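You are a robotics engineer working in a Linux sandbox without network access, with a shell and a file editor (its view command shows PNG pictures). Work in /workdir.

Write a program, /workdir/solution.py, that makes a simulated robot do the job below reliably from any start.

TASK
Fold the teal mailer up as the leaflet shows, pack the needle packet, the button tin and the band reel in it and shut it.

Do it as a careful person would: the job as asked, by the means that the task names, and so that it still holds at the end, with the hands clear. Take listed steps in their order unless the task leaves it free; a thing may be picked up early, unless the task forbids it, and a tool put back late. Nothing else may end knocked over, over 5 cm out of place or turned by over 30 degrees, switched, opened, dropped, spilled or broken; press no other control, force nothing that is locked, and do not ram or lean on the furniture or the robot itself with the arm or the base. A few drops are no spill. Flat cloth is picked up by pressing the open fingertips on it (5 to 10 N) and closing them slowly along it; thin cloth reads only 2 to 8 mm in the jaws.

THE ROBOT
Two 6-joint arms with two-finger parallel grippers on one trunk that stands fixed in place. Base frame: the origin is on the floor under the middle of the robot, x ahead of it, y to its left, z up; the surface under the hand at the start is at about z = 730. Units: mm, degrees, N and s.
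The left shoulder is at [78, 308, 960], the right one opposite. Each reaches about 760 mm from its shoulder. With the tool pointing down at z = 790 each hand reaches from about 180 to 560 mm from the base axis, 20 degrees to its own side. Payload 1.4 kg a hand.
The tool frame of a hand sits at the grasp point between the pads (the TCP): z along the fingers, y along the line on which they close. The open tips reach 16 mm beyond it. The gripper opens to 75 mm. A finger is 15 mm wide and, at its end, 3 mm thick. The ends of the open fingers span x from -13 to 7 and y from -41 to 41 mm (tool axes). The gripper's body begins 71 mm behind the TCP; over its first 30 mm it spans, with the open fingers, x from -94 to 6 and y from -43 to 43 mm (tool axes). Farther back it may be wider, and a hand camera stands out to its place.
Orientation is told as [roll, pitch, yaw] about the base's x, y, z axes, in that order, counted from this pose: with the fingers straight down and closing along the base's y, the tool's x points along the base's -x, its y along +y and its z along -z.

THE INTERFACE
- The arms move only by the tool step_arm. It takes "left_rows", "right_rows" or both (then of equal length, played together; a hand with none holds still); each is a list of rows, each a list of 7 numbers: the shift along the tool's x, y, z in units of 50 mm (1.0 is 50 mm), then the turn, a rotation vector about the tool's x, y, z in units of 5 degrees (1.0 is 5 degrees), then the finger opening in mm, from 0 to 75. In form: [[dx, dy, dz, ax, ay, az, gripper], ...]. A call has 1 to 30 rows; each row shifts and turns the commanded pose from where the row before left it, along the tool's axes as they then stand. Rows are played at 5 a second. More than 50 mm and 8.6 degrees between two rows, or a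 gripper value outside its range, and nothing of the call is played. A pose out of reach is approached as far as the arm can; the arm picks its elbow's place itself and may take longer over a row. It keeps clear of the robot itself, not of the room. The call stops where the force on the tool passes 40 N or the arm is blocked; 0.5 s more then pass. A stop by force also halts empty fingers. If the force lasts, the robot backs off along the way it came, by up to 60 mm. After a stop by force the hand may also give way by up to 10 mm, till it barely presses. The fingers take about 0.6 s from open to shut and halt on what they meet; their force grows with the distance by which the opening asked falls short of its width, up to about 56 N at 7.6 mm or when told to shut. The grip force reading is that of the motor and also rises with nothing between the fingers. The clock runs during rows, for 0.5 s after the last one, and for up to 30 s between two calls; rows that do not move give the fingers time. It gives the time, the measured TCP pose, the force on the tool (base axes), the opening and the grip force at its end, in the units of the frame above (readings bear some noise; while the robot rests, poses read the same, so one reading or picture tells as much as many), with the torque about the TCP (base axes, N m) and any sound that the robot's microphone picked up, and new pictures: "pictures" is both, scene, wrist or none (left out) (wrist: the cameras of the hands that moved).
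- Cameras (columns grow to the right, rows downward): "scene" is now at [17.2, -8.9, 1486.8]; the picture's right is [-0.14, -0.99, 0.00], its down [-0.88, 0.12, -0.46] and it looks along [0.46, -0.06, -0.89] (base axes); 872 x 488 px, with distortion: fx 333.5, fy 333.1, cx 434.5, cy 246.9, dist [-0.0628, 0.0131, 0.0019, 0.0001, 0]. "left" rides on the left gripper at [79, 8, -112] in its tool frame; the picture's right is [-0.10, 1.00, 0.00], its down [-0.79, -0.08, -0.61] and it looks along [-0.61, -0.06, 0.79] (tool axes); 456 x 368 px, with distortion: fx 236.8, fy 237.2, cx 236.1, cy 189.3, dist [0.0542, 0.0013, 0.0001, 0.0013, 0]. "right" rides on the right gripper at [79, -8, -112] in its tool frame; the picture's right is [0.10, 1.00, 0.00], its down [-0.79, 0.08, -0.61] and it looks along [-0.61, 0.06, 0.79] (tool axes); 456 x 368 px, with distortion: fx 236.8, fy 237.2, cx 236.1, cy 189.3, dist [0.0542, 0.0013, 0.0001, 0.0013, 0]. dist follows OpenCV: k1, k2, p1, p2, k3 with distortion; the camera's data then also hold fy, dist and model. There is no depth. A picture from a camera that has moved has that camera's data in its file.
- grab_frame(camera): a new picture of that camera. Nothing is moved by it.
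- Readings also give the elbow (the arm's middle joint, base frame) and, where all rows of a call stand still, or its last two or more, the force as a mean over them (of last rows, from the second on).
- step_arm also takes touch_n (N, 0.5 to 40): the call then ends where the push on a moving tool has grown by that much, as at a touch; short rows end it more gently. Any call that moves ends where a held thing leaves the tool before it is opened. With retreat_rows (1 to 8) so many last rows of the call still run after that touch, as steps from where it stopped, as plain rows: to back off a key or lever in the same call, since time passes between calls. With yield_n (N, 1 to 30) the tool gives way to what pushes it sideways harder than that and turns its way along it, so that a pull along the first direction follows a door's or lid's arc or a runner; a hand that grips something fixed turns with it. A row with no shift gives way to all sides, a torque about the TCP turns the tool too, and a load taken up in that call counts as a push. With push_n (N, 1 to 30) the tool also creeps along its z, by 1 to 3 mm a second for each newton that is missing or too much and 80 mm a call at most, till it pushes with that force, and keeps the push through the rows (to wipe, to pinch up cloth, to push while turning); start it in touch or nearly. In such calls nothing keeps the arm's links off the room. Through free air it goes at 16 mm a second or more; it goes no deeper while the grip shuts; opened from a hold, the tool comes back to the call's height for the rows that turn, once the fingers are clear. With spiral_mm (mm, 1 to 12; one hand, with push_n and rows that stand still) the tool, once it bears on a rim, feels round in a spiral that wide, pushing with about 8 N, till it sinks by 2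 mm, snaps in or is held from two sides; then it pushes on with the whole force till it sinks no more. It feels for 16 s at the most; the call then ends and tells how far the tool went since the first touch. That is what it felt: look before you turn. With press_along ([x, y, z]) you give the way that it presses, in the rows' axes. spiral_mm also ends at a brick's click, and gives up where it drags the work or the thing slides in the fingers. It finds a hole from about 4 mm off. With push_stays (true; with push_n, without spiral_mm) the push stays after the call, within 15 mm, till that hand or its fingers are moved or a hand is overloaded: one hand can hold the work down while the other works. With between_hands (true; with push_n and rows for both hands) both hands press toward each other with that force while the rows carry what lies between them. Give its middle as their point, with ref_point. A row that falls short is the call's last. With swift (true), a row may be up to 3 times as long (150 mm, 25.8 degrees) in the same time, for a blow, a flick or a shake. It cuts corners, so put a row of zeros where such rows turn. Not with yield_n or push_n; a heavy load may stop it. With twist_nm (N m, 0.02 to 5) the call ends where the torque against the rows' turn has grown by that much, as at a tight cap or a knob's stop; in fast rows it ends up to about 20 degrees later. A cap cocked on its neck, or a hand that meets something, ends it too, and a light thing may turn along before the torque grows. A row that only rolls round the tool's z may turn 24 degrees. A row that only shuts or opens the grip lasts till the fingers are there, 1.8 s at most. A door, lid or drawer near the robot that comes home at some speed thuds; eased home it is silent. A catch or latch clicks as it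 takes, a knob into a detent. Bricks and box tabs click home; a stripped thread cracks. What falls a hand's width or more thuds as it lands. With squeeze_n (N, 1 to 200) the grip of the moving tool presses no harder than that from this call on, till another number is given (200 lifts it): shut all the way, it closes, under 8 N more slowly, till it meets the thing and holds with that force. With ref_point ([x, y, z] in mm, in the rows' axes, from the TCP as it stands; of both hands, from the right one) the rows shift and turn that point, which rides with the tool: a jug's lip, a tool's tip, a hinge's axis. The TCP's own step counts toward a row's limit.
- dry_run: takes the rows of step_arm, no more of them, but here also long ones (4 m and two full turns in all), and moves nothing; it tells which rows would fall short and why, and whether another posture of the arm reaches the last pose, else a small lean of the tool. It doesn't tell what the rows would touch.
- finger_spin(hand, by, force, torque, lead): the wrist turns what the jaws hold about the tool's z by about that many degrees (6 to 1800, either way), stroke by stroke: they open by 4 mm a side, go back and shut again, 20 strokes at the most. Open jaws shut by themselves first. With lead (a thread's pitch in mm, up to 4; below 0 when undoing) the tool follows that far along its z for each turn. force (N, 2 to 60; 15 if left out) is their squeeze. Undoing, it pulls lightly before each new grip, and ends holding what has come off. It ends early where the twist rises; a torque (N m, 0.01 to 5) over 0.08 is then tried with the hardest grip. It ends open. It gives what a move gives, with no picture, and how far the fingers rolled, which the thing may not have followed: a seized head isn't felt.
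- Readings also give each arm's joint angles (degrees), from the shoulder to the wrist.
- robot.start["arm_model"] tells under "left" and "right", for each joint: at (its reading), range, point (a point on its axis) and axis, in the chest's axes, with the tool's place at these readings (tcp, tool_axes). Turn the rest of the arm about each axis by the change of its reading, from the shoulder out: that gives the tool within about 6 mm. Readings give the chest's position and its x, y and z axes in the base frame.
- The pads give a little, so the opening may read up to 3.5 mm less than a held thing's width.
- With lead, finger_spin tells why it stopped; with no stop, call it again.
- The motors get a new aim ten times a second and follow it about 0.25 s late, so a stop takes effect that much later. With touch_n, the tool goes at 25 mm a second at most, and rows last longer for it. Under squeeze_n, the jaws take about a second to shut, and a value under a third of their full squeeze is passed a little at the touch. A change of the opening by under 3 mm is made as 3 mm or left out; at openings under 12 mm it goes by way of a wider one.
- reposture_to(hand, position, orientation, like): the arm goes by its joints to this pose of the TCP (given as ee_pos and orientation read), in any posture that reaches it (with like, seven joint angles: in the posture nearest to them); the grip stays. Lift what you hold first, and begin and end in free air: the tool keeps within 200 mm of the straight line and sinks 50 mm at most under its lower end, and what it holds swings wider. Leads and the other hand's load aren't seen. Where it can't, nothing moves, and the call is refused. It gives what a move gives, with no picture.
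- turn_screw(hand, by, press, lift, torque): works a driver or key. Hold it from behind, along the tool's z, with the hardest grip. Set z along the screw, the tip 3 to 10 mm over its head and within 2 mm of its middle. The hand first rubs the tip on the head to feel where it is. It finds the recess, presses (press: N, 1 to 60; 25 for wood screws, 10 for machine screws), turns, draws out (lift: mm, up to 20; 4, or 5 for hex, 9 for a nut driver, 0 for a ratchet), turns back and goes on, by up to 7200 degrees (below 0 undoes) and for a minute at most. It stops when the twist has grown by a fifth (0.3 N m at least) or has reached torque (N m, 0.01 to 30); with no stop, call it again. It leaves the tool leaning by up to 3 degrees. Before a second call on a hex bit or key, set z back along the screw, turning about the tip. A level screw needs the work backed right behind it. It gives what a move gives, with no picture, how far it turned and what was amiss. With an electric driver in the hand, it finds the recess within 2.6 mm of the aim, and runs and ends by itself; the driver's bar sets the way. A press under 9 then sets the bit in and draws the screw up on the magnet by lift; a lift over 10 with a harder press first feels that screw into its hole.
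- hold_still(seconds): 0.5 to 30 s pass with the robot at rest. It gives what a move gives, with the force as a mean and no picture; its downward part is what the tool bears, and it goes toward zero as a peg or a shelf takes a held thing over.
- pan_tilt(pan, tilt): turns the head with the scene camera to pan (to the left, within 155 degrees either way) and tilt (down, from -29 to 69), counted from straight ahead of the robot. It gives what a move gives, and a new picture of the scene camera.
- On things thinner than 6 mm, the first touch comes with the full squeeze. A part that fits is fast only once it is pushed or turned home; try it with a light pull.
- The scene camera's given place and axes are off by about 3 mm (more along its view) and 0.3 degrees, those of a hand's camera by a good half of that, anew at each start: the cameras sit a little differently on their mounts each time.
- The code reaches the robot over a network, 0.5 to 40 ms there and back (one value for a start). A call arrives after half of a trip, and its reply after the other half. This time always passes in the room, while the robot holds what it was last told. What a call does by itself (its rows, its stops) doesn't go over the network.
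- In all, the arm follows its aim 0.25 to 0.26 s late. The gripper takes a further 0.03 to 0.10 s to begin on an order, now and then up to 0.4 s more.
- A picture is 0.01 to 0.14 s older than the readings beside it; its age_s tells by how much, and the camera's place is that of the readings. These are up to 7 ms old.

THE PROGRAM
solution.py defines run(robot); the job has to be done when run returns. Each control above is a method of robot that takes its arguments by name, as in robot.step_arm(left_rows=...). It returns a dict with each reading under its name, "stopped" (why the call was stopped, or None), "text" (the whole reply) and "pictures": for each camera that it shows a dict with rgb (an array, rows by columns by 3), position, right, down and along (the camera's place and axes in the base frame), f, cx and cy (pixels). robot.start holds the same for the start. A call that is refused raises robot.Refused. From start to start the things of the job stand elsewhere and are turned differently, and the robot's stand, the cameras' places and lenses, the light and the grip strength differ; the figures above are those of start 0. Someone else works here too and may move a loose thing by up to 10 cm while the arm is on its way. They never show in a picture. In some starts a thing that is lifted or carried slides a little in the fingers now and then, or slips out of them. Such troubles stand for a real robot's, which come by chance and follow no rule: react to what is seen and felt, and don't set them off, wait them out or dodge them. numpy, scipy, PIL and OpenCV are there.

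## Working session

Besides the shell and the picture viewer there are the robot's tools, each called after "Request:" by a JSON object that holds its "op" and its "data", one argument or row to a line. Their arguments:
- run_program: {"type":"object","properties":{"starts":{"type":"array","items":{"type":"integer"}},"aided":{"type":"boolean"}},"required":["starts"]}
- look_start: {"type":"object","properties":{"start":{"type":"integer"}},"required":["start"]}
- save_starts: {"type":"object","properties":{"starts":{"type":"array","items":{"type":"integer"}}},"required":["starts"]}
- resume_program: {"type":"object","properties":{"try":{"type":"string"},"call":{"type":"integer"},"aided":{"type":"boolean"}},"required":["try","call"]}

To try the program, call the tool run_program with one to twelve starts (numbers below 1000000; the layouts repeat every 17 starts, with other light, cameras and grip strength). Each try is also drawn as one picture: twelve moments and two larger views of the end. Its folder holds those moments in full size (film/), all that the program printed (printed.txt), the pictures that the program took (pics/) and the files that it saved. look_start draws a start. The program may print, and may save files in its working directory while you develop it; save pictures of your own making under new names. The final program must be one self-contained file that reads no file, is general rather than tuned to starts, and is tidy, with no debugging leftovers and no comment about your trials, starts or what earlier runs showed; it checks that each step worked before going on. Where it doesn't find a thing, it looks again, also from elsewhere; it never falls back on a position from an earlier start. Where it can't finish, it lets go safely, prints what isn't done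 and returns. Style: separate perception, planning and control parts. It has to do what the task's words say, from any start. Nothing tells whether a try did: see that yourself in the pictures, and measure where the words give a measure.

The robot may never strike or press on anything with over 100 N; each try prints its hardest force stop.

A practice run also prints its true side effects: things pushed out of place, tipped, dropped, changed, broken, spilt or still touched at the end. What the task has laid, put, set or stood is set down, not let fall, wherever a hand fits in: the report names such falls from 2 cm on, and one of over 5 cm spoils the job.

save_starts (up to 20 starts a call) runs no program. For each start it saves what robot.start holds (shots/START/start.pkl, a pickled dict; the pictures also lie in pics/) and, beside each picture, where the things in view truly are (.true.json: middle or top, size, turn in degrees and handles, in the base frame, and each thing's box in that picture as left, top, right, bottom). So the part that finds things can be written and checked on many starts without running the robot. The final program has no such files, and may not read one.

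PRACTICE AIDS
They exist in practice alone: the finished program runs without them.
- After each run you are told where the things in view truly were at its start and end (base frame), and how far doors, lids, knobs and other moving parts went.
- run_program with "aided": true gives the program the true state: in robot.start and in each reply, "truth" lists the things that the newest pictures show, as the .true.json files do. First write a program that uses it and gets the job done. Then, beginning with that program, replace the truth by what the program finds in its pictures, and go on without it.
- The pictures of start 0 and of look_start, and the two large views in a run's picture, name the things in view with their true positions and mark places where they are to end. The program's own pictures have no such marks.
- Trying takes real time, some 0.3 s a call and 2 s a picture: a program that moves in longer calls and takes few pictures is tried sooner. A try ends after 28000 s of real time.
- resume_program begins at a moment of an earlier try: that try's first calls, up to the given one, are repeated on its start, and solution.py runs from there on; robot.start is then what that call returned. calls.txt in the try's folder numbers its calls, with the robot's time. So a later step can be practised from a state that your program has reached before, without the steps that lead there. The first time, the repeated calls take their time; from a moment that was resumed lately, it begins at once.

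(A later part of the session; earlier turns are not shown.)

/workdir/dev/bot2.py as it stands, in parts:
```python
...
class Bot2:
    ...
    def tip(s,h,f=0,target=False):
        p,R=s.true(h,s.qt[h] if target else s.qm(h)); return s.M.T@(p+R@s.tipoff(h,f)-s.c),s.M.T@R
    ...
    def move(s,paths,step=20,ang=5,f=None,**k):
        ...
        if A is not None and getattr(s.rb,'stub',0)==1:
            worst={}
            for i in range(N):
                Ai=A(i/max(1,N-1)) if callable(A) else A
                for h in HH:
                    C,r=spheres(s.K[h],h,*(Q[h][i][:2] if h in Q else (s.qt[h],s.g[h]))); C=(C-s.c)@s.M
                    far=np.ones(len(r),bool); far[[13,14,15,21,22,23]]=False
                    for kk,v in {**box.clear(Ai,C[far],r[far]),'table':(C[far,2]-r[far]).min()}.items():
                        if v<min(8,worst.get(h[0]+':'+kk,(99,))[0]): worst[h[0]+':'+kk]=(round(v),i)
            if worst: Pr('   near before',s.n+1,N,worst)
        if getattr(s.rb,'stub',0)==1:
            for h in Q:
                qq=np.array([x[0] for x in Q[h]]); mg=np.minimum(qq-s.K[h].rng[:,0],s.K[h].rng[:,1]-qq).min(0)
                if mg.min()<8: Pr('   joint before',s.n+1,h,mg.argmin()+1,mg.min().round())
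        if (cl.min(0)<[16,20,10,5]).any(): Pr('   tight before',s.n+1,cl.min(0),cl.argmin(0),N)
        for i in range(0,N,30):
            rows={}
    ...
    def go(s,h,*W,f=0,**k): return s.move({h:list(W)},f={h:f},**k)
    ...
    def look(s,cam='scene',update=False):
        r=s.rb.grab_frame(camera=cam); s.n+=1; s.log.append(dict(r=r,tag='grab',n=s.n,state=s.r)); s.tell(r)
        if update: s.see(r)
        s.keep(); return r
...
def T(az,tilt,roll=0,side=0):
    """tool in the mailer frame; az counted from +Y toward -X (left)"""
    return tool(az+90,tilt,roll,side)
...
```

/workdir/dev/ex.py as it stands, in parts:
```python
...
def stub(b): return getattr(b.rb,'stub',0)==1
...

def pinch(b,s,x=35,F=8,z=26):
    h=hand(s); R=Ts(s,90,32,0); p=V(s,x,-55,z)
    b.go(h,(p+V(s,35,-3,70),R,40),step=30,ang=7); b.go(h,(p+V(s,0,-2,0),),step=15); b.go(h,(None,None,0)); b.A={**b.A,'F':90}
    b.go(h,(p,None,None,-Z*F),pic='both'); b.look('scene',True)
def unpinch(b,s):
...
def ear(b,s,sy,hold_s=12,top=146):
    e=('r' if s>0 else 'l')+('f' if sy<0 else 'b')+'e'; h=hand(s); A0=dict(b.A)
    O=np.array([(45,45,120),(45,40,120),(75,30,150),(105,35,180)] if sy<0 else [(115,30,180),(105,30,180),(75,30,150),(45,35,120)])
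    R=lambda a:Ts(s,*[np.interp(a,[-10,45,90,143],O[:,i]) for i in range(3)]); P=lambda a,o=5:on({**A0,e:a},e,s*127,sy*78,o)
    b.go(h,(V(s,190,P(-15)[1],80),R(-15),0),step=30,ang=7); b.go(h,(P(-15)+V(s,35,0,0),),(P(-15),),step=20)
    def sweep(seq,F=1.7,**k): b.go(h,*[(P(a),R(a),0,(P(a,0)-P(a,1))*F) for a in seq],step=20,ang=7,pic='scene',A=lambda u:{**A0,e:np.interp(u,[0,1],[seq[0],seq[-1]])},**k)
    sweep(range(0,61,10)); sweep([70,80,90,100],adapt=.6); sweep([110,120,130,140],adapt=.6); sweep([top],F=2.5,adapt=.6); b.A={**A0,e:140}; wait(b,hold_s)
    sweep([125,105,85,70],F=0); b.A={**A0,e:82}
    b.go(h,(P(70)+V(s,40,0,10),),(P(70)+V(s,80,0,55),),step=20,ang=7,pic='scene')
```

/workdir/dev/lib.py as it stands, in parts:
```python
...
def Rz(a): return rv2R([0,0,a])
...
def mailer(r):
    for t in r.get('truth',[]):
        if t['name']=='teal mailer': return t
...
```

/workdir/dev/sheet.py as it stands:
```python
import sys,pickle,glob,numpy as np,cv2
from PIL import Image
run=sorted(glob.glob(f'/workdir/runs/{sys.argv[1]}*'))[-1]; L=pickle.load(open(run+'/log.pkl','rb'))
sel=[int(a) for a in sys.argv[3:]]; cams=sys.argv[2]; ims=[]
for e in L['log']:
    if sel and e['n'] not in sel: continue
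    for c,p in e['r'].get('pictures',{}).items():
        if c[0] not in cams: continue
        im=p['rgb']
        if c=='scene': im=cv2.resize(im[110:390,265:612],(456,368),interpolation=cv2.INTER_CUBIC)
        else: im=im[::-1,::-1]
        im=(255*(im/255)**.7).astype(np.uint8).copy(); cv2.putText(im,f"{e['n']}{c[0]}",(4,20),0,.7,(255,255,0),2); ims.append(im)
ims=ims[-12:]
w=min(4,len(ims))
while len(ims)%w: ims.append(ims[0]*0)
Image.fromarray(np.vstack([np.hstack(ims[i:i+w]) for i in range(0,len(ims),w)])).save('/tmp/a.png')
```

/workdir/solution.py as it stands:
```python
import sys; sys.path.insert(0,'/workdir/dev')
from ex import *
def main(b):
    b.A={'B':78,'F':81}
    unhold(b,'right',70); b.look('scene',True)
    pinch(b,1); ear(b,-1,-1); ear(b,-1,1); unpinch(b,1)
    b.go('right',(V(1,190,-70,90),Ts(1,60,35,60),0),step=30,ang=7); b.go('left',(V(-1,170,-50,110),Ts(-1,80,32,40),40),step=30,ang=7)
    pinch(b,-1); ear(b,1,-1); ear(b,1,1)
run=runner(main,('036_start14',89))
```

```bash
cd /workdir; python3 - <<'E'
s=open('dev/ex.py').read()
s=s.replace("""    b.go(h,(p,None,None,-Z*F),pic='both'); b.look('scene',True)""","""    if goal:
        b.look('scene',True); da=goal[2]-b.m['yaw']; t=b.M.T@(np.array([*goal[:2],730.])-b.c); p,R=b.tip(h,0,True)
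        b.go(h,(p+Z*2,),(Rz(da)@p+t+Z*2,Rz(da)@R),step=10,A=None); p=Rz(da)@p+t
        if stub(b): m=mailer(b.rb.r); m['centre']=[*goal[:2],731]; m['yaw']=goal[2]
    b.go(h,(p,None,None,-Z*F),pic='both',A=None); b.look('scene',True)""").replace("def pinch(b,s,x=35,F=8,z=26):","def pinch(b,s,x=35,F=8,z=26,goal=None):").replace("(115,30,180),(105","(110,30,180),(105")
open('dev/ex.py','w').write(s)
s=open('dev/bot2.py').read()
s=s.replace("if v<min(8,worst","if not(kk=='F' and s.g[h]==0 and Ai.get('F')==90 and v>-8) and v<min(8,worst")
open('dev/bot2.py','w').write(s)
E
sed -i "s/pinch(b,1); ear/pinch(b,1,goal=(410,0,-90)); ear/" solution.py; python3 dev/stub.py 036:89
```

```text
   near before 94 1 {'r:F': (-7, 0)}
   near before 123 1 {'l:F': (-7, 0)}
last #143 r tip [178.5  65.7 164.2] err [-8.8 39.  77.3] F [ -5.1  -1.4 -16.2] o 0.0
```

Request:
{"op": "resume_program", "data": {
  "try": "036_start14",
  "call": 89,
  "aided": true
}}

```text
start 14: the program ran to its end; ended at 335 s after 54 calls; force stops 0; side effects: parcel front is still touched; picture: runs/037_start14/film.png
truly, at the start (base frame, mm): teal mailer middle [373.0, -12.0, 731.0], turned -94.0 degrees; needle packet middle [395.0, -305.0, 738.0], turned -67.0 degrees; teal mailer inside top [377.0, -13.0, 733.0], turned -94.0 degrees; button tin middle [302.0, 300.0, 738.0], turned -44.0 degrees; band reel middle [483.0, -226.0, 738.0], turned -127.0 degrees; teal mailer left front ear middle [298.0, 108.0, 731.0], turned to -0.0 degrees (shut 90.0, open 0.0); teal mailer left outer wall middle [382.0, 112.0, 731.0], turned to -0.0 degrees (shut 90.0, open 0.0); teal mailer front wall middle [288.0, -6.0, 731.0], turned to 0.0 degrees (shut 90.0, open 0.0); teal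 mailer left wall top middle [385.0, 147.0, 731.0], turned to 0.0 degrees (shut 90.0, open 0.0); teal mailer left inner wall middle [388.0, 181.0, 731.0], turned to 0.0 degrees (shut 90.0, open 0.0); teal mailer left back ear middle [465.0, 95.0, 731.0], turned to 0.0 degrees (shut 90.0, open 0.0); teal mailer back wall middle [458.0, -19.0, 731.0], turned to -0.0 degrees (shut 90.0, open 0.0); teal mailer right front ear middle [280.0, -119.0, 731.0], turned to -0.0 degrees (shut 90.0, open 0.0); teal mailer right outer wall middle [363.0, -137.0, 731.0], turned to -0.0 degrees (shut 90.0, open 0.0); teal mailer left lid wing middle [550.0, 79.0, 731.0], turned to 0.0 degrees (shut 90.0, open 0.0); teal mailer lid middle [542.0, -26.0, 731.0], turned to -0.0 degrees (shut 90.0, open 0.0)
truly, at the end (base frame, mm): teal mailer middle [407.0, -3.0, 732.0], turned -91.0 degrees; needle packet middle [403.0, -317.0, 738.0], turned -67.0 degrees; button tin middle [302.0, 300.0, 738.0], turned -44.0 degrees; band reel middle [544.0, -326.0, 738.0], turned -123.0 degrees; teal mailer front wall middle [353.0, -2.0, 763.0], turned to 89.4 degrees (shut 90.0, open 0.0); teal mailer left front ear middle [379.0, 86.0, 762.0], turned to 94.0 degrees (shut 90.0, open 0.0); teal mailer right inner wall middle [403.0, -197.0, 732.0], turned to 0.6 degrees (shut 90.0, open 0.0); teal mailer left outer wall middle [410.0, 122.0, 732.0], turned to 0.5 degrees (shut 90.0, open 0.0); teal mailer right wall top middle [404.0, -163.0, 732.0], turned to -0.7 degrees (shut 90.0, open 0.0); teal mailer left back ear middle [453.0, 88.0, 768.0], turned to 85.2 degrees (shut 90.0, open 0.0); teal mailer right lid wing middle [503.0, -111.0, 838.0], turned to 0.0 degrees (shut 90.0, open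 0.0); teal mailer right back ear middle [449.0, -96.0, 768.0], turned to 85.6 degrees (shut 90.0, open 0.0); teal mailer right outer wall middle [404.0, -128.0, 732.0], turned to 0.3 degrees (shut 90.0, open 0.0); teal mailer back wall middle [474.0, -5.0, 761.0], turned to 67.5 degrees (shut 90.0, open 0.0); teal mailer right front ear middle [375.0, -91.0, 762.0], turned to 93.8 degrees (shut 90.0, open 0.0); teal mailer left wall top middle [411.0, 157.0, 732.0], turned to -0.5 degrees (shut 90.0, open 0.0)
truly, parts that move: teal mailer left front ear turns from 90 (shut) to 0 (open) degrees: -0 at the start, -2.9 to 157.4 on the way, 94 at the end; teal mailer left outer wall turns from 90 (shut) to 0 (open) degrees: -0 at the start, -0 to 0.7 on the way, 0.5 at the end; teal mailer front wall turns from 90 (shut) to 0 (open) degrees: 0 at the start, 0 to 136.8 on the way, 89.4 at the end; teal mailer left wall top turns from 90 (shut) to 0 (open) degrees: 0 at the start, -0.8 to 0 on the way, -0.5 at the end; teal mailer left inner wall turns from 90 (shut) to 0 (open) degrees: 0 at the start, 0 to 0.8 on the way, 0.7 at the end; teal mailer left back ear turns from 90 (shut) to 0 (open) degrees: 0 at the start, -1 to 143.2 on the way, 85.2 at the end; teal mailer back wall turns from 90 (shut) to 0 (open) degrees: -0 at the start, -0 to 92.4 on the way, 67.5 at the end; teal mailer right front ear turns from 90 (shut) to 0 (open) degrees: -0 at the start, -2.9 to 156.9 on the way, 93.8 at the end
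```

```bash
cd /workdir; cat runs/037_start14/out.txt | cut -c1-130; python3 dev/sheet.py 037 s
```

```text
#90 r tip [175.6   2.9  75.6] err [0.6 0.9 0.6] F [ 0.9 -0.3  1.4] o 72.2
      [-0.1  3.   2. ] -1.0 tilt 0 F=81 lfe=-1 rfe=-1
#92 r tip [ 69.9 -58.5  96.2] err [-0.1 -0.5  0.2] F [ 0.1 -0.  -0.5] o 40.3
#93 r tip [ 36.6 -58.2  25.3] err [ 1.6 -1.2 -0.7] F [-1.   0.6 -2.4] o 40.3
#94 r tip [ 34.5 -55.5  26. ] err [-0.5  1.5  0. ] F [-0.4  0.1 -1.7] o 2.1
      [0. 0. 2.] 0.0 tilt 0 B=75 F=89 lfe=-1 rfe=-1
#96 r tip [ 40.1 -82.1  29.4] err [0.6 2.9 1.4] F [-0.7 -0.3 -1.2] o 2.1
#97 r tip [ 42.4 -86.   24.5] err [ 2.9 -0.9 -1.5] F [ -1.1  -0.3 -10.1] o 2.1
      [  3.7 -31.9   1. ] 2.0 tilt 0 B=75 F=89 lfe=-1 rfe=-1
      [  3.7 -31.9   1. ] 2.0 tilt 0 B=75 F=89 lfe=-1 rfe=-1
#99 l tip [-190.2  -70.4   76.4] err [-0.2 -2.  -3.6] F [-0.4 -0.7  0.3] o 0.0
#100 l tip [-124.3  -68.6   24.4] err [ 0.1 -0.2 -1.1] F [ 1.4  0.9 -1.6] o 0.0
#101 l tip [-111.8  -20.9   27.3] err [1.  3.6 1.8] F [ 0.2 -0.7  0.6] o 0.0
      [0. 0. 1.] 0.0 tilt 0 B=75 F=89 lfe=71 rfe=-1
#102 l tip [-87.1 -20.2  24.7] err [ 1.4 -3.5 -0.8] F [ 0.2 -1.4  1.2] o 0.0
      [0. 0. 1.] 0.0 tilt 0 B=75 F=89 lfe=108 rfe=-1
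#103 l tip [-68.  -30.8  25. ] err [-3.1 -4.4 -0.5] F [ 2.4 -1.  -0.7] o 0.0
      [0. 0. 1.] 0.0 tilt 0 B=75 F=89 lfe=145 rfe=-1
#104 l tip [-61.4 -35.4  25.2] err [ 0.7 -6.3 -0.3] F [ 1.7 -1.3 -0.4] o 0.0
      [0. 0. 1.] 0.0 tilt 0 B=75 F=89 lfe=156 rfe=-1
#106 l tip [-107.7  -21.4   23.6] err [-0.3 -0.5 -1.9] F [-0.9 -0.   0.4] o 0.0
      [0. 0. 1.] 0.0 tilt 0 B=75 F=89 lfe=94 rfe=-1
#107 l tip [-188.3  -19.1   80.3] err [-1.   1.8 -0.2] F [-0.4 -0.1  0.8] o 0.0
      [0. 0. 1.] 0.0 tilt 0 B=75 F=89 lfe=94 rfe=-1
#108 l tip [-191.    72.    80.5] err [-1.  -1.1  0.5] F [ 0.4 -0.7 -1. ] o 0.0
#109 l tip [-125.    72.1   19.7] err [-0.5 -1.  -2.3] F [ 0.9  0.1 -0.8] o 0.0
#110 l tip [-114.    32.8   30. ] err [-1.1  2.7 -1.1] F [ 2.1 -1.3  0.3] o 0.0
      [0. 0. 1.] 0.0 tilt 0 B=90 F=89 lbe=56 lfe=94 rfe=-1
#111 l tip [-104.    28.6   28.1] err [-15.5   6.1  -4.6] F [ 7.9  0.8 -4.9] o 0.0
      [2. 1. 4.] -1.0 tilt 2 B=92 F=92 lbe=71 lfe=94 lw=10 rfe=-1
#112 l tip [-61.4  30.6  29.5] err [ 3.5 -1.4 -1.2] F [ 2.7  1.  -0.8] o 0.0
      [5.  2.1 2. ] -2.0 tilt 1 B=82 F=90 lbe=136 lfe=94 lw=84 rfe=-1
#113 l tip [-58.6  36.   32.9] err [3.5 1.3 2.8] F [ 3.5  1.9 -2.5] o 0.0
      [5.  2.1 2. ] -2.0 tilt 1 B=80 F=90 lbe=142 lfe=94 lw=87 rfe=-1
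#115 l tip [-107.8   26.2   30.9] err [-0.4 -0.4 -0.9] F [-0.4 -0.3  0.6] o 0.0
      [5.  2.1 1. ] -2.0 tilt 0 B=78 F=90 lbe=85 lfe=94 lw=51 rfe=-1
#116 l tip [-189.1   25.7   84.9] err [-1.7 -0.9 -2. ] F [-0.4  0.2  1.3] o 0.0
      [5.  2.1 1. ] -2.0 tilt 0 B=78 F=90 lbe=85 lw=51 rfe=-1
#117 r tip [ 35.3 -55.2  25.5] err [ 1.3 -0.8 -0.5] F [-1.4  0.  -3. ] o 2.1
#118 r tip [ 69.7 -58.7  95.9] err [ 0.8 -1.3 -0.1] F [ 1.1 -0.2  3.4] o 36.1
#119 r tip [191.5 -69.1  91.3] err [1.5 0.9 1.3] F [-1.1  0.7 -1.9] o 0.0
#120 l tip [-170.1  -49.9  109.7] err [-0.1  0.1 -0.3] F [ 0.4 -0.1 -0.5] o 40.0
#121 l tip [-71.3 -60.   95. ] err [-1.3 -2.  -1. ] F [-0.2  0.1  0. ] o 40.0
#122 l tip [-35.7 -57.4  24.9] err [-0.7 -0.4 -1.1] F [ 0.9  0.5 -2.3] o 40.0
#123 l tip [-34.4 -55.   25.4] err [ 0.6  2.  -0.6] F [ 0.5  0.1 -1.8] o 2.1
#124 l tip [-36.5 -53.9  24.1] err [-1.5  1.1 -1.9] F [-0.3 -0.4 -7.7] o 2.1
      [1. 0. 1.] 0.0 tilt 0 B=76 F=89 lbe=85 lfe=94 lw=51 rfe=-1
      [1. 0. 1.] 0.0 tilt 0 B=76 F=89 lbe=85 lfe=94 lw=51 rfe=-1
#126 r tip [190.9 -70.8  77.1] err [ 0.9 -2.4 -2.9] F [-2.1  1.9 -2. ] o 0.0
#127 r tip [126.3 -68.7  24.7] err [ 1.8 -0.3 -0.8] F [-4.6  3.3 -4.4] o 0.0
#128 r tip [111.4 -22.6  27.5] err [-1.4  1.8  2. ] F [-1.3  1.1  0.1] o 0.0
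      [0. 0. 1.] 0.0 tilt 0 B=76 F=89 lbe=85 lfe=94 rfe=63
#129 r tip [ 89.5 -18.   24. ] err [ 1.  -1.3 -1.5] F [-3.   0.  -0.9] o 0.0
      [0. 0. 2.] 0.0 tilt 0 B=76 F=89 lbe=85 lfe=94 rfe=98
#130 r tip [ 66.7 -30.4  23.6] err [ 1.8 -4.1 -1.9] F [-2.4 -0.9 -0.4] o 0.0
      [0. 0. 2.] 0.0 tilt 0 B=76 F=89 lbe=85 lfe=94 rfe=145
#131 r tip [ 62.3 -36.2  23.6] err [ 0.1 -7.1 -1.9] F [-2.3 -1.1 -0.6] o 0.0
      [0. 0. 2.] 0.0 tilt 0 B=76 F=89 lbe=85 lfe=94 rfe=156
#133 r tip [108.3 -20.8  26.6] err [0.9 0.1 1.2] F [-0.3  0.8 -0.4] o 0.0
      [0. 0. 1.] 0.0 tilt 0 B=76 F=89 lbe=85 lfe=94 rfe=94
#134 r tip [188.1 -19.6  80.6] err [0.8 1.3 0.1] F [ 0.7 -0.1  1.4] o 0.0
      [0. 0. 1.] 0.0 tilt 0 B=76 F=89 lbe=85 lfe=94 rfe=94
#135 r tip [191.3  73.2  82.8] err [1.3 0.1 2.8] F [-0.9 -0.4 -1.4] o 0.0
#136 r tip [125.3  72.8  24. ] err [ 0.8 -0.3  2. ] F [-1.5  0.6 -1.1] o 0.0
#137 r tip [113.4  31.2  30.4] err [ 0.6  1.1 -0.7] F [-2.4 -0.8 -0.4] o 0.0
      [ 0. -1.  2.] 0.0 tilt 0 B=86 F=90 lbe=85 lfe=94 rbe=56 rfe=94
#138 r tip [87.4 21.5 33.9] err [-1.1 -1.   1.2] F [-3.1  1.4 -2.4] o 0.0
      [ 0. -1.  2.] 0.0 tilt 0 B=78 F=89 lbe=85 lfe=94 rbe=100 rfe=94
#139 r tip [64.7 36.8 33.9] err [-0.2  4.8  3.2] F [-1.7  1.4 -1.9] o 0.0
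      [ 0. -1.  2.] 0.0 tilt 0 B=69 F=89 lbe=85 lfe=94 rbe=136 rfe=94
#140 r tip [59.8 41.9 35.5] err [-2.3  7.3  5.4] F [-2.5  2.3 -2.6] o 0.0
      [ 0. -1.  2.] 0.0 tilt 0 B=68 F=89 lbe=85 lfe=94 rbe=143 rfe=94
#142 r tip [108.1  23.4  31.1] err [ 0.8 -3.3 -0.7] F [ 1.2 -0.5  1.9] o 0.0
      [ 0. -1.  2.] 0.0 tilt 0 B=68 F=89 lbe=85 lfe=94 rbe=86 rfe=94
#143 r tip [187.4  27.2  85.8] err [ 0.   0.5 -1.1] F [ 1.3 -0.2  2.2] o 0.0
      [ 0. -1.  2.] 0.0 tilt 0 B=68 F=89 lbe=85 lfe=94 rbe=86 rfe=94
```

```bash
cd /workdir; ls; ls dev; ls runs | tail -5; wc -l dev/*.py; cat dev/lib.py; cat dev/bot2.py
```

```text
dev
pics
runs
shots
solution.py
start0
__pycache__
bot2.py
box.py
cam.py
coll.py
ex.py
fit0.py
fit1.py
lib.py
outl.py
scan.py
sheet.py
stub.py
top.py
033_start14
034_start14
035_start14
036_start14
037_start14
  127 dev/bot2.py
   33 dev/box.py
   12 dev/cam.py
   21 dev/coll.py
   86 dev/ex.py
   58 dev/fit0.py
   33 dev/fit1.py
   96 dev/lib.py
    3 dev/outl.py
   47 dev/scan.py
   16 dev/sheet.py
   35 dev/stub.py
   13 dev/top.py
  580 total
import numpy as np, pickle, cv2, time
from scipy.spatial.transform import Rotation as Rot
np.set_printoptions(precision=1,suppress=True,linewidth=200)
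R0=np.diag([-1.,1,-1])
def Rof(o): return Rot.from_euler('xyz',o,degrees=True).as_matrix()@R0
def rpy(R): return Rot.from_matrix(R@R0).as_euler('xyz',degrees=True)
def rv2R(v): return Rot.from_rotvec(np.asarray(v,float),degrees=True).as_matrix()
def R2rv(R): return Rot.from_matrix(R).as_rotvec(degrees=True)
def Rz(a): return rv2R([0,0,a])
def unit(v): v=np.asarray(v,float); return v/np.linalg.norm(v)
def frame(z,x):
    z=unit(z); x=np.asarray(x,float); x=unit(x-z*(x@z)); return np.stack([x,np.cross(z,x),z],1)
J=[0,1,3,4,5,6]
class Kin:
    def __init__(s,start,h):
        m=start['arm_model'][h]; c=np.array([0,0,960.])
        s.at=np.array(m['at'])[J]; s.rng=np.array(m['range'])[J]; s.pt=np.array(m['point'])[J]+c
        s.ax=np.array([unit(a) for a in np.array(m['axis'])[J]])
        s.tcp=np.array(m['tcp'])+c; s.R=Rot.from_matrix(np.array(m['tool_axes']).T).as_matrix()
    def chain(s,q):
        R=np.eye(3);t=np.zeros(3);P=[];A=[]
        for i in range(6):
            P.append(R@s.pt[i]+t);A.append(R@s.ax[i])
            Q=cv2.Rodrigues(s.ax[i]*np.radians(q[i]-s.at[i]))[0]
            t=t+R@(s.pt[i]-Q@s.pt[i]); R=R@Q
        return R@s.tcp+t,R@s.R,np.array(P),np.array(A)
    def fk(s,q): return s.chain(q)[:2]
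    def jac(s,q):
        p,R,P,A=s.chain(q); return np.vstack([np.cross(A,p-P).T*np.pi/180,A.T])
    def ik(s,p,R,q0=None,clip=True):
        q=np.array(s.at if q0 is None else q0,float)
        for it in range(60):
            p1,R1,P,A=s.chain(q); Jm=np.vstack([np.cross(A,p1-P).T*np.pi/180,A.T*3])
            e=np.r_[p-p1,3*R2rv(R@R1.T)]
            if np.abs(e).max()<0.02: break
            d=np.linalg.solve(Jm.T@Jm+1e-3*np.eye(6),Jm.T@e); d*=min(1,20/np.abs(d).max()); q+=d
            if clip: q=np.clip(q,s.rng[:,0],s.rng[:,1])
        return q,np.linalg.norm(e)
def rows_between(p,R,q,S,g,n):
    rv=R2rv(R.T@S)
    return [[*((R@rv2R(rv*i/n)).T@(q-p)/n/50),*(rv/n/5),g] for i in range(n)]
class Bot:
    def __init__(s,robot,cmd=None):
        s.rb=robot; s.r=robot.start; s.log=[]
        s.cmd=cmd or {h:s.pose(h) for h in ('left','right')}
        s.g={h:float(np.clip(s.r[h+'_opening'],0,75)) for h in ('left','right')}
        s.n=0
    def pose(s,h): return np.array(s.r[h+'_ee_pos']),Rof(s.r[h+'_orientation'])
    def q(s,h): return np.array(s.r[h+'_joint angles'])[J]
    def rec(s,r,tag=''):
        s.r=r; s.n+=1; s.log.append(dict(r=r,cmd=dict(s.cmd),tag=tag))
        if r.get('stopped'): Pr('   STOP',r['stopped'])
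        for k in r:
            if 'sound' in k or 'heard' in k or 'short' in k: Pr('   NOTE',k,r[k])
    def path(s,paths,step=25,ang=5,tag='',**k):
        rows={}
        for h,W in paths.items():
            p,R=s.cmd[h]; rows[h]=[]
            for w in W:
                q,S=np.array(w[0],float),w[1]; g=w[2] if len(w)>2 and w[2] is not None else s.g[h]
                n=int(max(1,np.ceil(np.linalg.norm(q-p)/step-1e-6),np.ceil(np.linalg.norm(R2rv(R.T@S))/ang-1e-6)))
                rows[h]+=rows_between(p,R,q,S,g,n); p,R=q,S; s.g[h]=g
            s.cmd[h]=(p,R)
        N=max(map(len,rows.values()))
        for h in rows: rows[h]+=[[0]*6+[s.g[h]]]*(N-len(rows[h]))
        pic=k.pop('pictures',None)
        for i in range(0,N,30):
            kk=dict(k)
            if pic and i+30>=N: kk['pictures']=pic
            r=s.rb.step_arm(**{h+'_rows':[[float(x) for x in w] for w in rows[h][i:i+30]] for h in rows},**kk); s.rec(r,tag)
            if r['stopped']:
                for h in rows: s.cmd[h]=s.pose(h)
                break
        return r
    def go(s,h,p,R=None,g=None,**k):
        return s.path({h:[(p,s.cmd[h][1] if R is None else R,g)]},**k)
    def show(s,h,tag=''):
        p,R=s.pose(h); c,C=s.cmd[h]
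        Pr(f'#{s.n} {s.r["time"]:.1f} {tag} {h} p',p,'p-cmd',p-c,'rot',R2rv(R@C.T),'F',s.r[h+'_wrist_force'],'open',s.r[h+'_opening'],'q',s.q(h))
    def grab(s,cam):
        r=s.rb.grab_frame(camera=cam); s.n+=1; s.log.append(dict(r=r,cmd=dict(s.cmd),tag='grab',state=s.r)); return r
    def save(s,name='log.pkl'): pickle.dump(dict(start=s.rb.start,log=s.log),open(name,'wb'))
def angles(r):
    return {t['name'][12:]:t['now'] for t in r.get('truth',[]) if 'now' in t and 'mailer' in t['name']}
def mailer(r):
    for t in r.get('truth',[]):
        if t['name']=='teal mailer': return t
import builtins
_f=[None]
def Pr(*a):
    if _f[0] is None: _f[0]=open('out.txt','w')
    builtins.print(*a,file=_f[0],flush=True)

def tool(az,tilt,roll=0,side=0):
    """fingers point toward azimuth az, tilt from straight down"""
    return Rz(az)@rv2R([0,-tilt,0])@rv2R([side,0,0])@R0@Rz(roll)
from lib import *
from coll import *
import box
OFF={'left':([-0.31,0.61,0.29,-2.15,1.62,0.78],[-8.15,-4.37,1.67],[-0.5,-0.5,-5]),'right':([0.71,0.87,-0.35,-1.35,1.36,-0.8],[-2.44,-0.69,3.25],[1,1.5,-1.5])}
LAG=np.array([.17,.66,.35,.2,.3,.3])
KP=np.array([80,80,80,10,10,10.])
HH=('left','right')
SH={'front wall':'F','back wall':'B','lid':'Lid','tuck flap':'Tk','left front ear':'lfe','right front ear':'rfe','left back ear':'lbe','right back ear':'rbe','left outer wall':'lo','right outer wall':'ro','left wall top':'lt','right wall top':'rt','left inner wall':'li','right inner wall':'ri','left lid wing':'lw','right lid wing':'rw'}
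class Bot2:
    def __init__(s,robot,prev=None):
        s.rb=robot; s.r=robot.start; s.log=[]; s.n=0; s.states={}
        s.I={h:np.zeros(6) for h in HH}
        if prev:
            run,n=prev; s.states=pickle.load(open(f'/workdir/runs/{run}/states.pkl','rb')); s.__dict__.update(s.states[n]); s.states={k:v for k,v in s.states.items() if k<=n}
            s.qc=dict(s.qc); s.qt=dict(s.qt); s.sg=dict(s.sg); s.g=dict(s.g); s.F=dict(s.F); s.I=dict(s.I)
        else:
            s.K={h:Kin(robot.start,h) for h in HH}
            s.qc={h:s.qm(h) for h in HH}; s.qt=dict(s.qc); s.sg={h:np.zeros(6) for h in HH}; s.g={h:75. for h in HH}; s.F={h:np.zeros(3) for h in HH}; s.see(s.r)
    def see(s,r):
        m=mailer(r)
        if m: s.M=Rz(m['yaw']); s.c=np.array([*m['centre'][:2],730.]); s.m=m
    def qm(s,h): return s.K[h].ik(np.array(s.r[h+'_ee_pos']),Rof(s.r[h+'_orientation']),np.array(s.r[h+'_joint angles'])[J],False)[0]
    def true(s,h,q):
        o=OFF[h]; p,R=s.K[h].fk(q+o[0]); return p+o[1]+R@o[2],R
    def inv(s,h,p,R,q0):
        o=OFF[h]; q,e=s.K[h].ik(p-o[1]-R@o[2],R,q0+o[0],False); q=q-o[0]; K=s.K[h]
        if e>1 or (q<K.rng[:,0]+2).any() or (q>K.rng[:,1]-2).any(): raise ValueError(f'unreachable {h} {p} {q} {e}')
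        return q
    def tipoff(s,h,f,g=None):
        return np.array([0,f*((s.g[h] if g is None else g)/2+1),16.])
    def tip(s,h,f=0,target=False):
        p,R=s.true(h,s.qt[h] if target else s.qm(h)); return s.M.T@(p+R@s.tipoff(h,f)-s.c),s.M.T@R
    def rec(s,r,tag=''):
        s.r=r; s.n+=1; s.log.append(dict(r=r,tag=tag,n=s.n))
        if r.get('stopped'): Pr('   STOP',r['stopped'])
        for k in r:
            if not (k.startswith(('left_','right_','chest','head')) or k in('text','time','stopped','pictures','truth','arm_model','taken','stops so far') or 'allow' in k): Pr('   NOTE',k,r[k])
        s.keep()
    def keep(s):
        s.states[s.n]={k:(dict(v) if isinstance(v,dict) else v) for k,v in s.__dict__.items() if k in('K','qc','qt','sg','g','F','M','c','m','n','I')}
    def move(s,paths,step=20,ang=5,f=None,**k):
        """paths: hand -> [(tip in mailer frame, R in mailer frame, opening)]; f: hand -> finger (-1,0,1) the tip refers to"""
        Q={}
        for h,W in paths.items():
            ff=(f or {}).get(h,0); p,R=s.tip(h,ff,True); q=s.qt[h]; Q[h]=[]; g0=s.g[h]; F0=s.F[h]
            for w in W:
                p1=np.array(w[0],float) if w[0] is not None else p; R1=w[1] if len(w)>1 and w[1] is not None else R; g=w[2] if len(w)>2 and w[2] is not None else g0; F1=np.array(w[3],float) if len(w)>3 else F0
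                rv=R2rv(R.T@R1); n=int(max(1,np.ceil(np.linalg.norm(p1-p)/step-1e-3),np.ceil(np.linalg.norm(rv)/min(ang,7)-1e-3),np.ceil(abs(g-g0)/15) if ff else 1,np.ceil(np.linalg.norm(F1-F0)/1.5-1e-3)))
                for i in range(1,n+1):
                    gi=g0+(g-g0)*i/n if ff else g
                    Ri=s.M@R@rv2R(rv*i/n); pi=s.c+s.M@(p+(p1-p)*i/n)-Ri@s.tipoff(h,ff,gi)
                    q=s.inv(h,pi,Ri,q); Q[h].append((q,gi,F0+(F1-F0)*i/n,Ri@s.tipoff(h,ff,gi)))
                p,R,g0,F0=p1,R1,g,F1
        N=max(map(len,Q.values()))
        for h in Q: Q[h]+=[Q[h][-1]]*(N-len(Q[h]))
        pic=k.pop('pic',None); ad=k.pop('adapt',0); I0=dict(s.I)
        lim=np.array([2,2,2,8,8,8.]); I1={h:np.clip(s.I[h]+ad*(s.qt[h]-s.qm(h))*(getattr(s.rb,'stub',0)!=1),-lim,lim) if ad else s.I[h]*k.get('keep',0) for h in Q}; k.pop('keep',0)
        cl=[]
        for i in range(N):
            Sp={h:spheres(s.K[h],h,*(Q[h][i][:2] if h in Q else (s.qt[h],s.g[h]))) for h in HH}
            cl.append([*np.min([body_clear(Sp[h][0]+OFF[h][1],Sp[h][1]) for h in Q],0),arms_clear(Sp['left'],Sp['right'])[0]])
        cl=np.array(cl)
        A=k.pop('A',getattr(s,'A',None))
        if A is not None and getattr(s.rb,'stub',0)==1:
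            worst={}
            for i in range(N):
                Ai=A(i/max(1,N-1)) if callable(A) else A
                for h in HH:
                    C,r=spheres(s.K[h],h,*(Q[h][i][:2] if h in Q else (s.qt[h],s.g[h]))); C=(C-s.c)@s.M
                    far=np.ones(len(r),bool); far[[13,14,15,21,22,23]]=False
                    for kk,v in {**box.clear(Ai,C[far],r[far]),'table':(C[far,2]-r[far]).min()}.items():
                        if not(kk=='F' and s.g[h]==0 and Ai.get('F')==90 and v>-8) and v<min(8,worst.get(h[0]+':'+kk,(99,))[0]): worst[h[0]+':'+kk]=(round(v),i)
            if worst: Pr('   near before',s.n+1,N,worst)
        if getattr(s.rb,'stub',0)==1:
            for h in Q:
                qq=np.array([x[0] for x in Q[h]]); mg=np.minimum(qq-s.K[h].rng[:,0],s.K[h].rng[:,1]-qq).min(0)
                if mg.min()<8: Pr('   joint before',s.n+1,h,mg.argmin()+1,mg.min().round())
        if (cl.min(0)<[16,20,10,5]).any(): Pr('   tight before',s.n+1,cl.min(0),cl.argmin(0),N)
        for i in range(0,N,30):
            rows={}
            for h in Q:
                rows[h]=[]
                for j,(q,g,F,lev) in enumerate(Q[h][i:i+30]):
                    s.I[h]=I0[h]+(I1[h]-I0[h])*(i+j+1)/N
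                    s.sg[h]=np.clip(s.sg[h]+(q-s.qt[h])/0.15,-1,1); qc=q+s.I[h]+LAG*s.sg[h]+np.degrees(s.jt(h,q,lev).T@(s.M@F)/KP); s.F[h]=F
                    p,R=s.K[h].fk(s.qc[h]); p1,R1=s.K[h].fk(qc)
                    rows[h].append([float(x) for x in(*(R.T@(p1-p)/50),*(R2rv(R.T@R1)/5),g)]); s.qc[h]=qc; s.qt[h]=q; s.g[h]=g
            kk=dict(k)
            if pic and i+30>=N: kk['pictures']=pic
            r=s.rb.step_arm(**{h+'_rows':rows[h] for h in rows},**kk); s.rec(r)
            bad=[h for h in HH if r['stopped'] or any(x.startswith(h+' hand') for x in r)]
            for h in bad: s.qc[h]=s.qm(h); s.qt[h]=s.qm(h); s.sg[h]=np.zeros(6); s.F[h]=np.zeros(3); s.I[h]=np.zeros(6); s.keep()
            if bad and not r['stopped']: raise ValueError('short')
            if bad: break
        for h in Q: s.show(h,(f or {}).get(h,0))
        if pic: s.tell(r)
        return r
    def jt(s,h,q,lev):
        Jm=s.K[h].jac(q); return (Jm[:3]*180/np.pi+np.cross(Jm[3:].T,lev).T)/1000
    def force(s,h,f=0):
        q=s.qm(h); Jt=s.jt(h,q,s.true(h,q)[1]@s.tipoff(h,f)); W=1/(np.radians(LAG+.15)*KP)
        return s.M.T@np.linalg.lstsq(Jt.T*W[:,None],np.radians(s.qc[h]-q)*KP*W,rcond=None)[0]
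    def go(s,h,*W,f=0,**k): return s.move({h:list(W)},f={h:f},**k)
    def show(s,h,f=0):
        p,R=s.tip(h,f); t,T=s.tip(h,f,True)
        Pr(f'#{s.n} {h[0]} tip',p,'err',p-t,'F',s.force(h,f),'o',s.r[h+'_opening'])
    def tell(s,r):
        m=mailer(r); d=''
        if m: d=f"{s.M.T@(m['centre']-s.c)} {m['yaw']-s.m['yaw']} tilt {m['tilt']}"
        Pr('     ',d,' '.join(f'{SH[k]}={v:.0f}' for k,v in sorted(angles(r).items()) if abs(v)>.9))
    def look(s,cam='scene',update=False):
        r=s.rb.grab_frame(camera=cam); s.n+=1; s.log.append(dict(r=r,tag='grab',n=s.n,state=s.r)); s.tell(r)
        if update: s.see(r)
        s.keep(); return r
    def save(s):
        pickle.dump(dict(start=s.rb.start,log=s.log),open('log.pkl','wb')); pickle.dump(s.states,open('states.pkl','wb'))
def T(az,tilt,roll=0,side=0):
    """tool in the mailer frame; az counted from +Y toward -X (left)"""
    return tool(az+90,tilt,roll,side)
def runner(fn,prev=None):
    def run(robot):
        b=Bot2(robot,prev)
        try: fn(b)
        except Exception:
            import traceback; Pr(traceback.format_exc()[-700:])
        finally: b.save()
    return run
```

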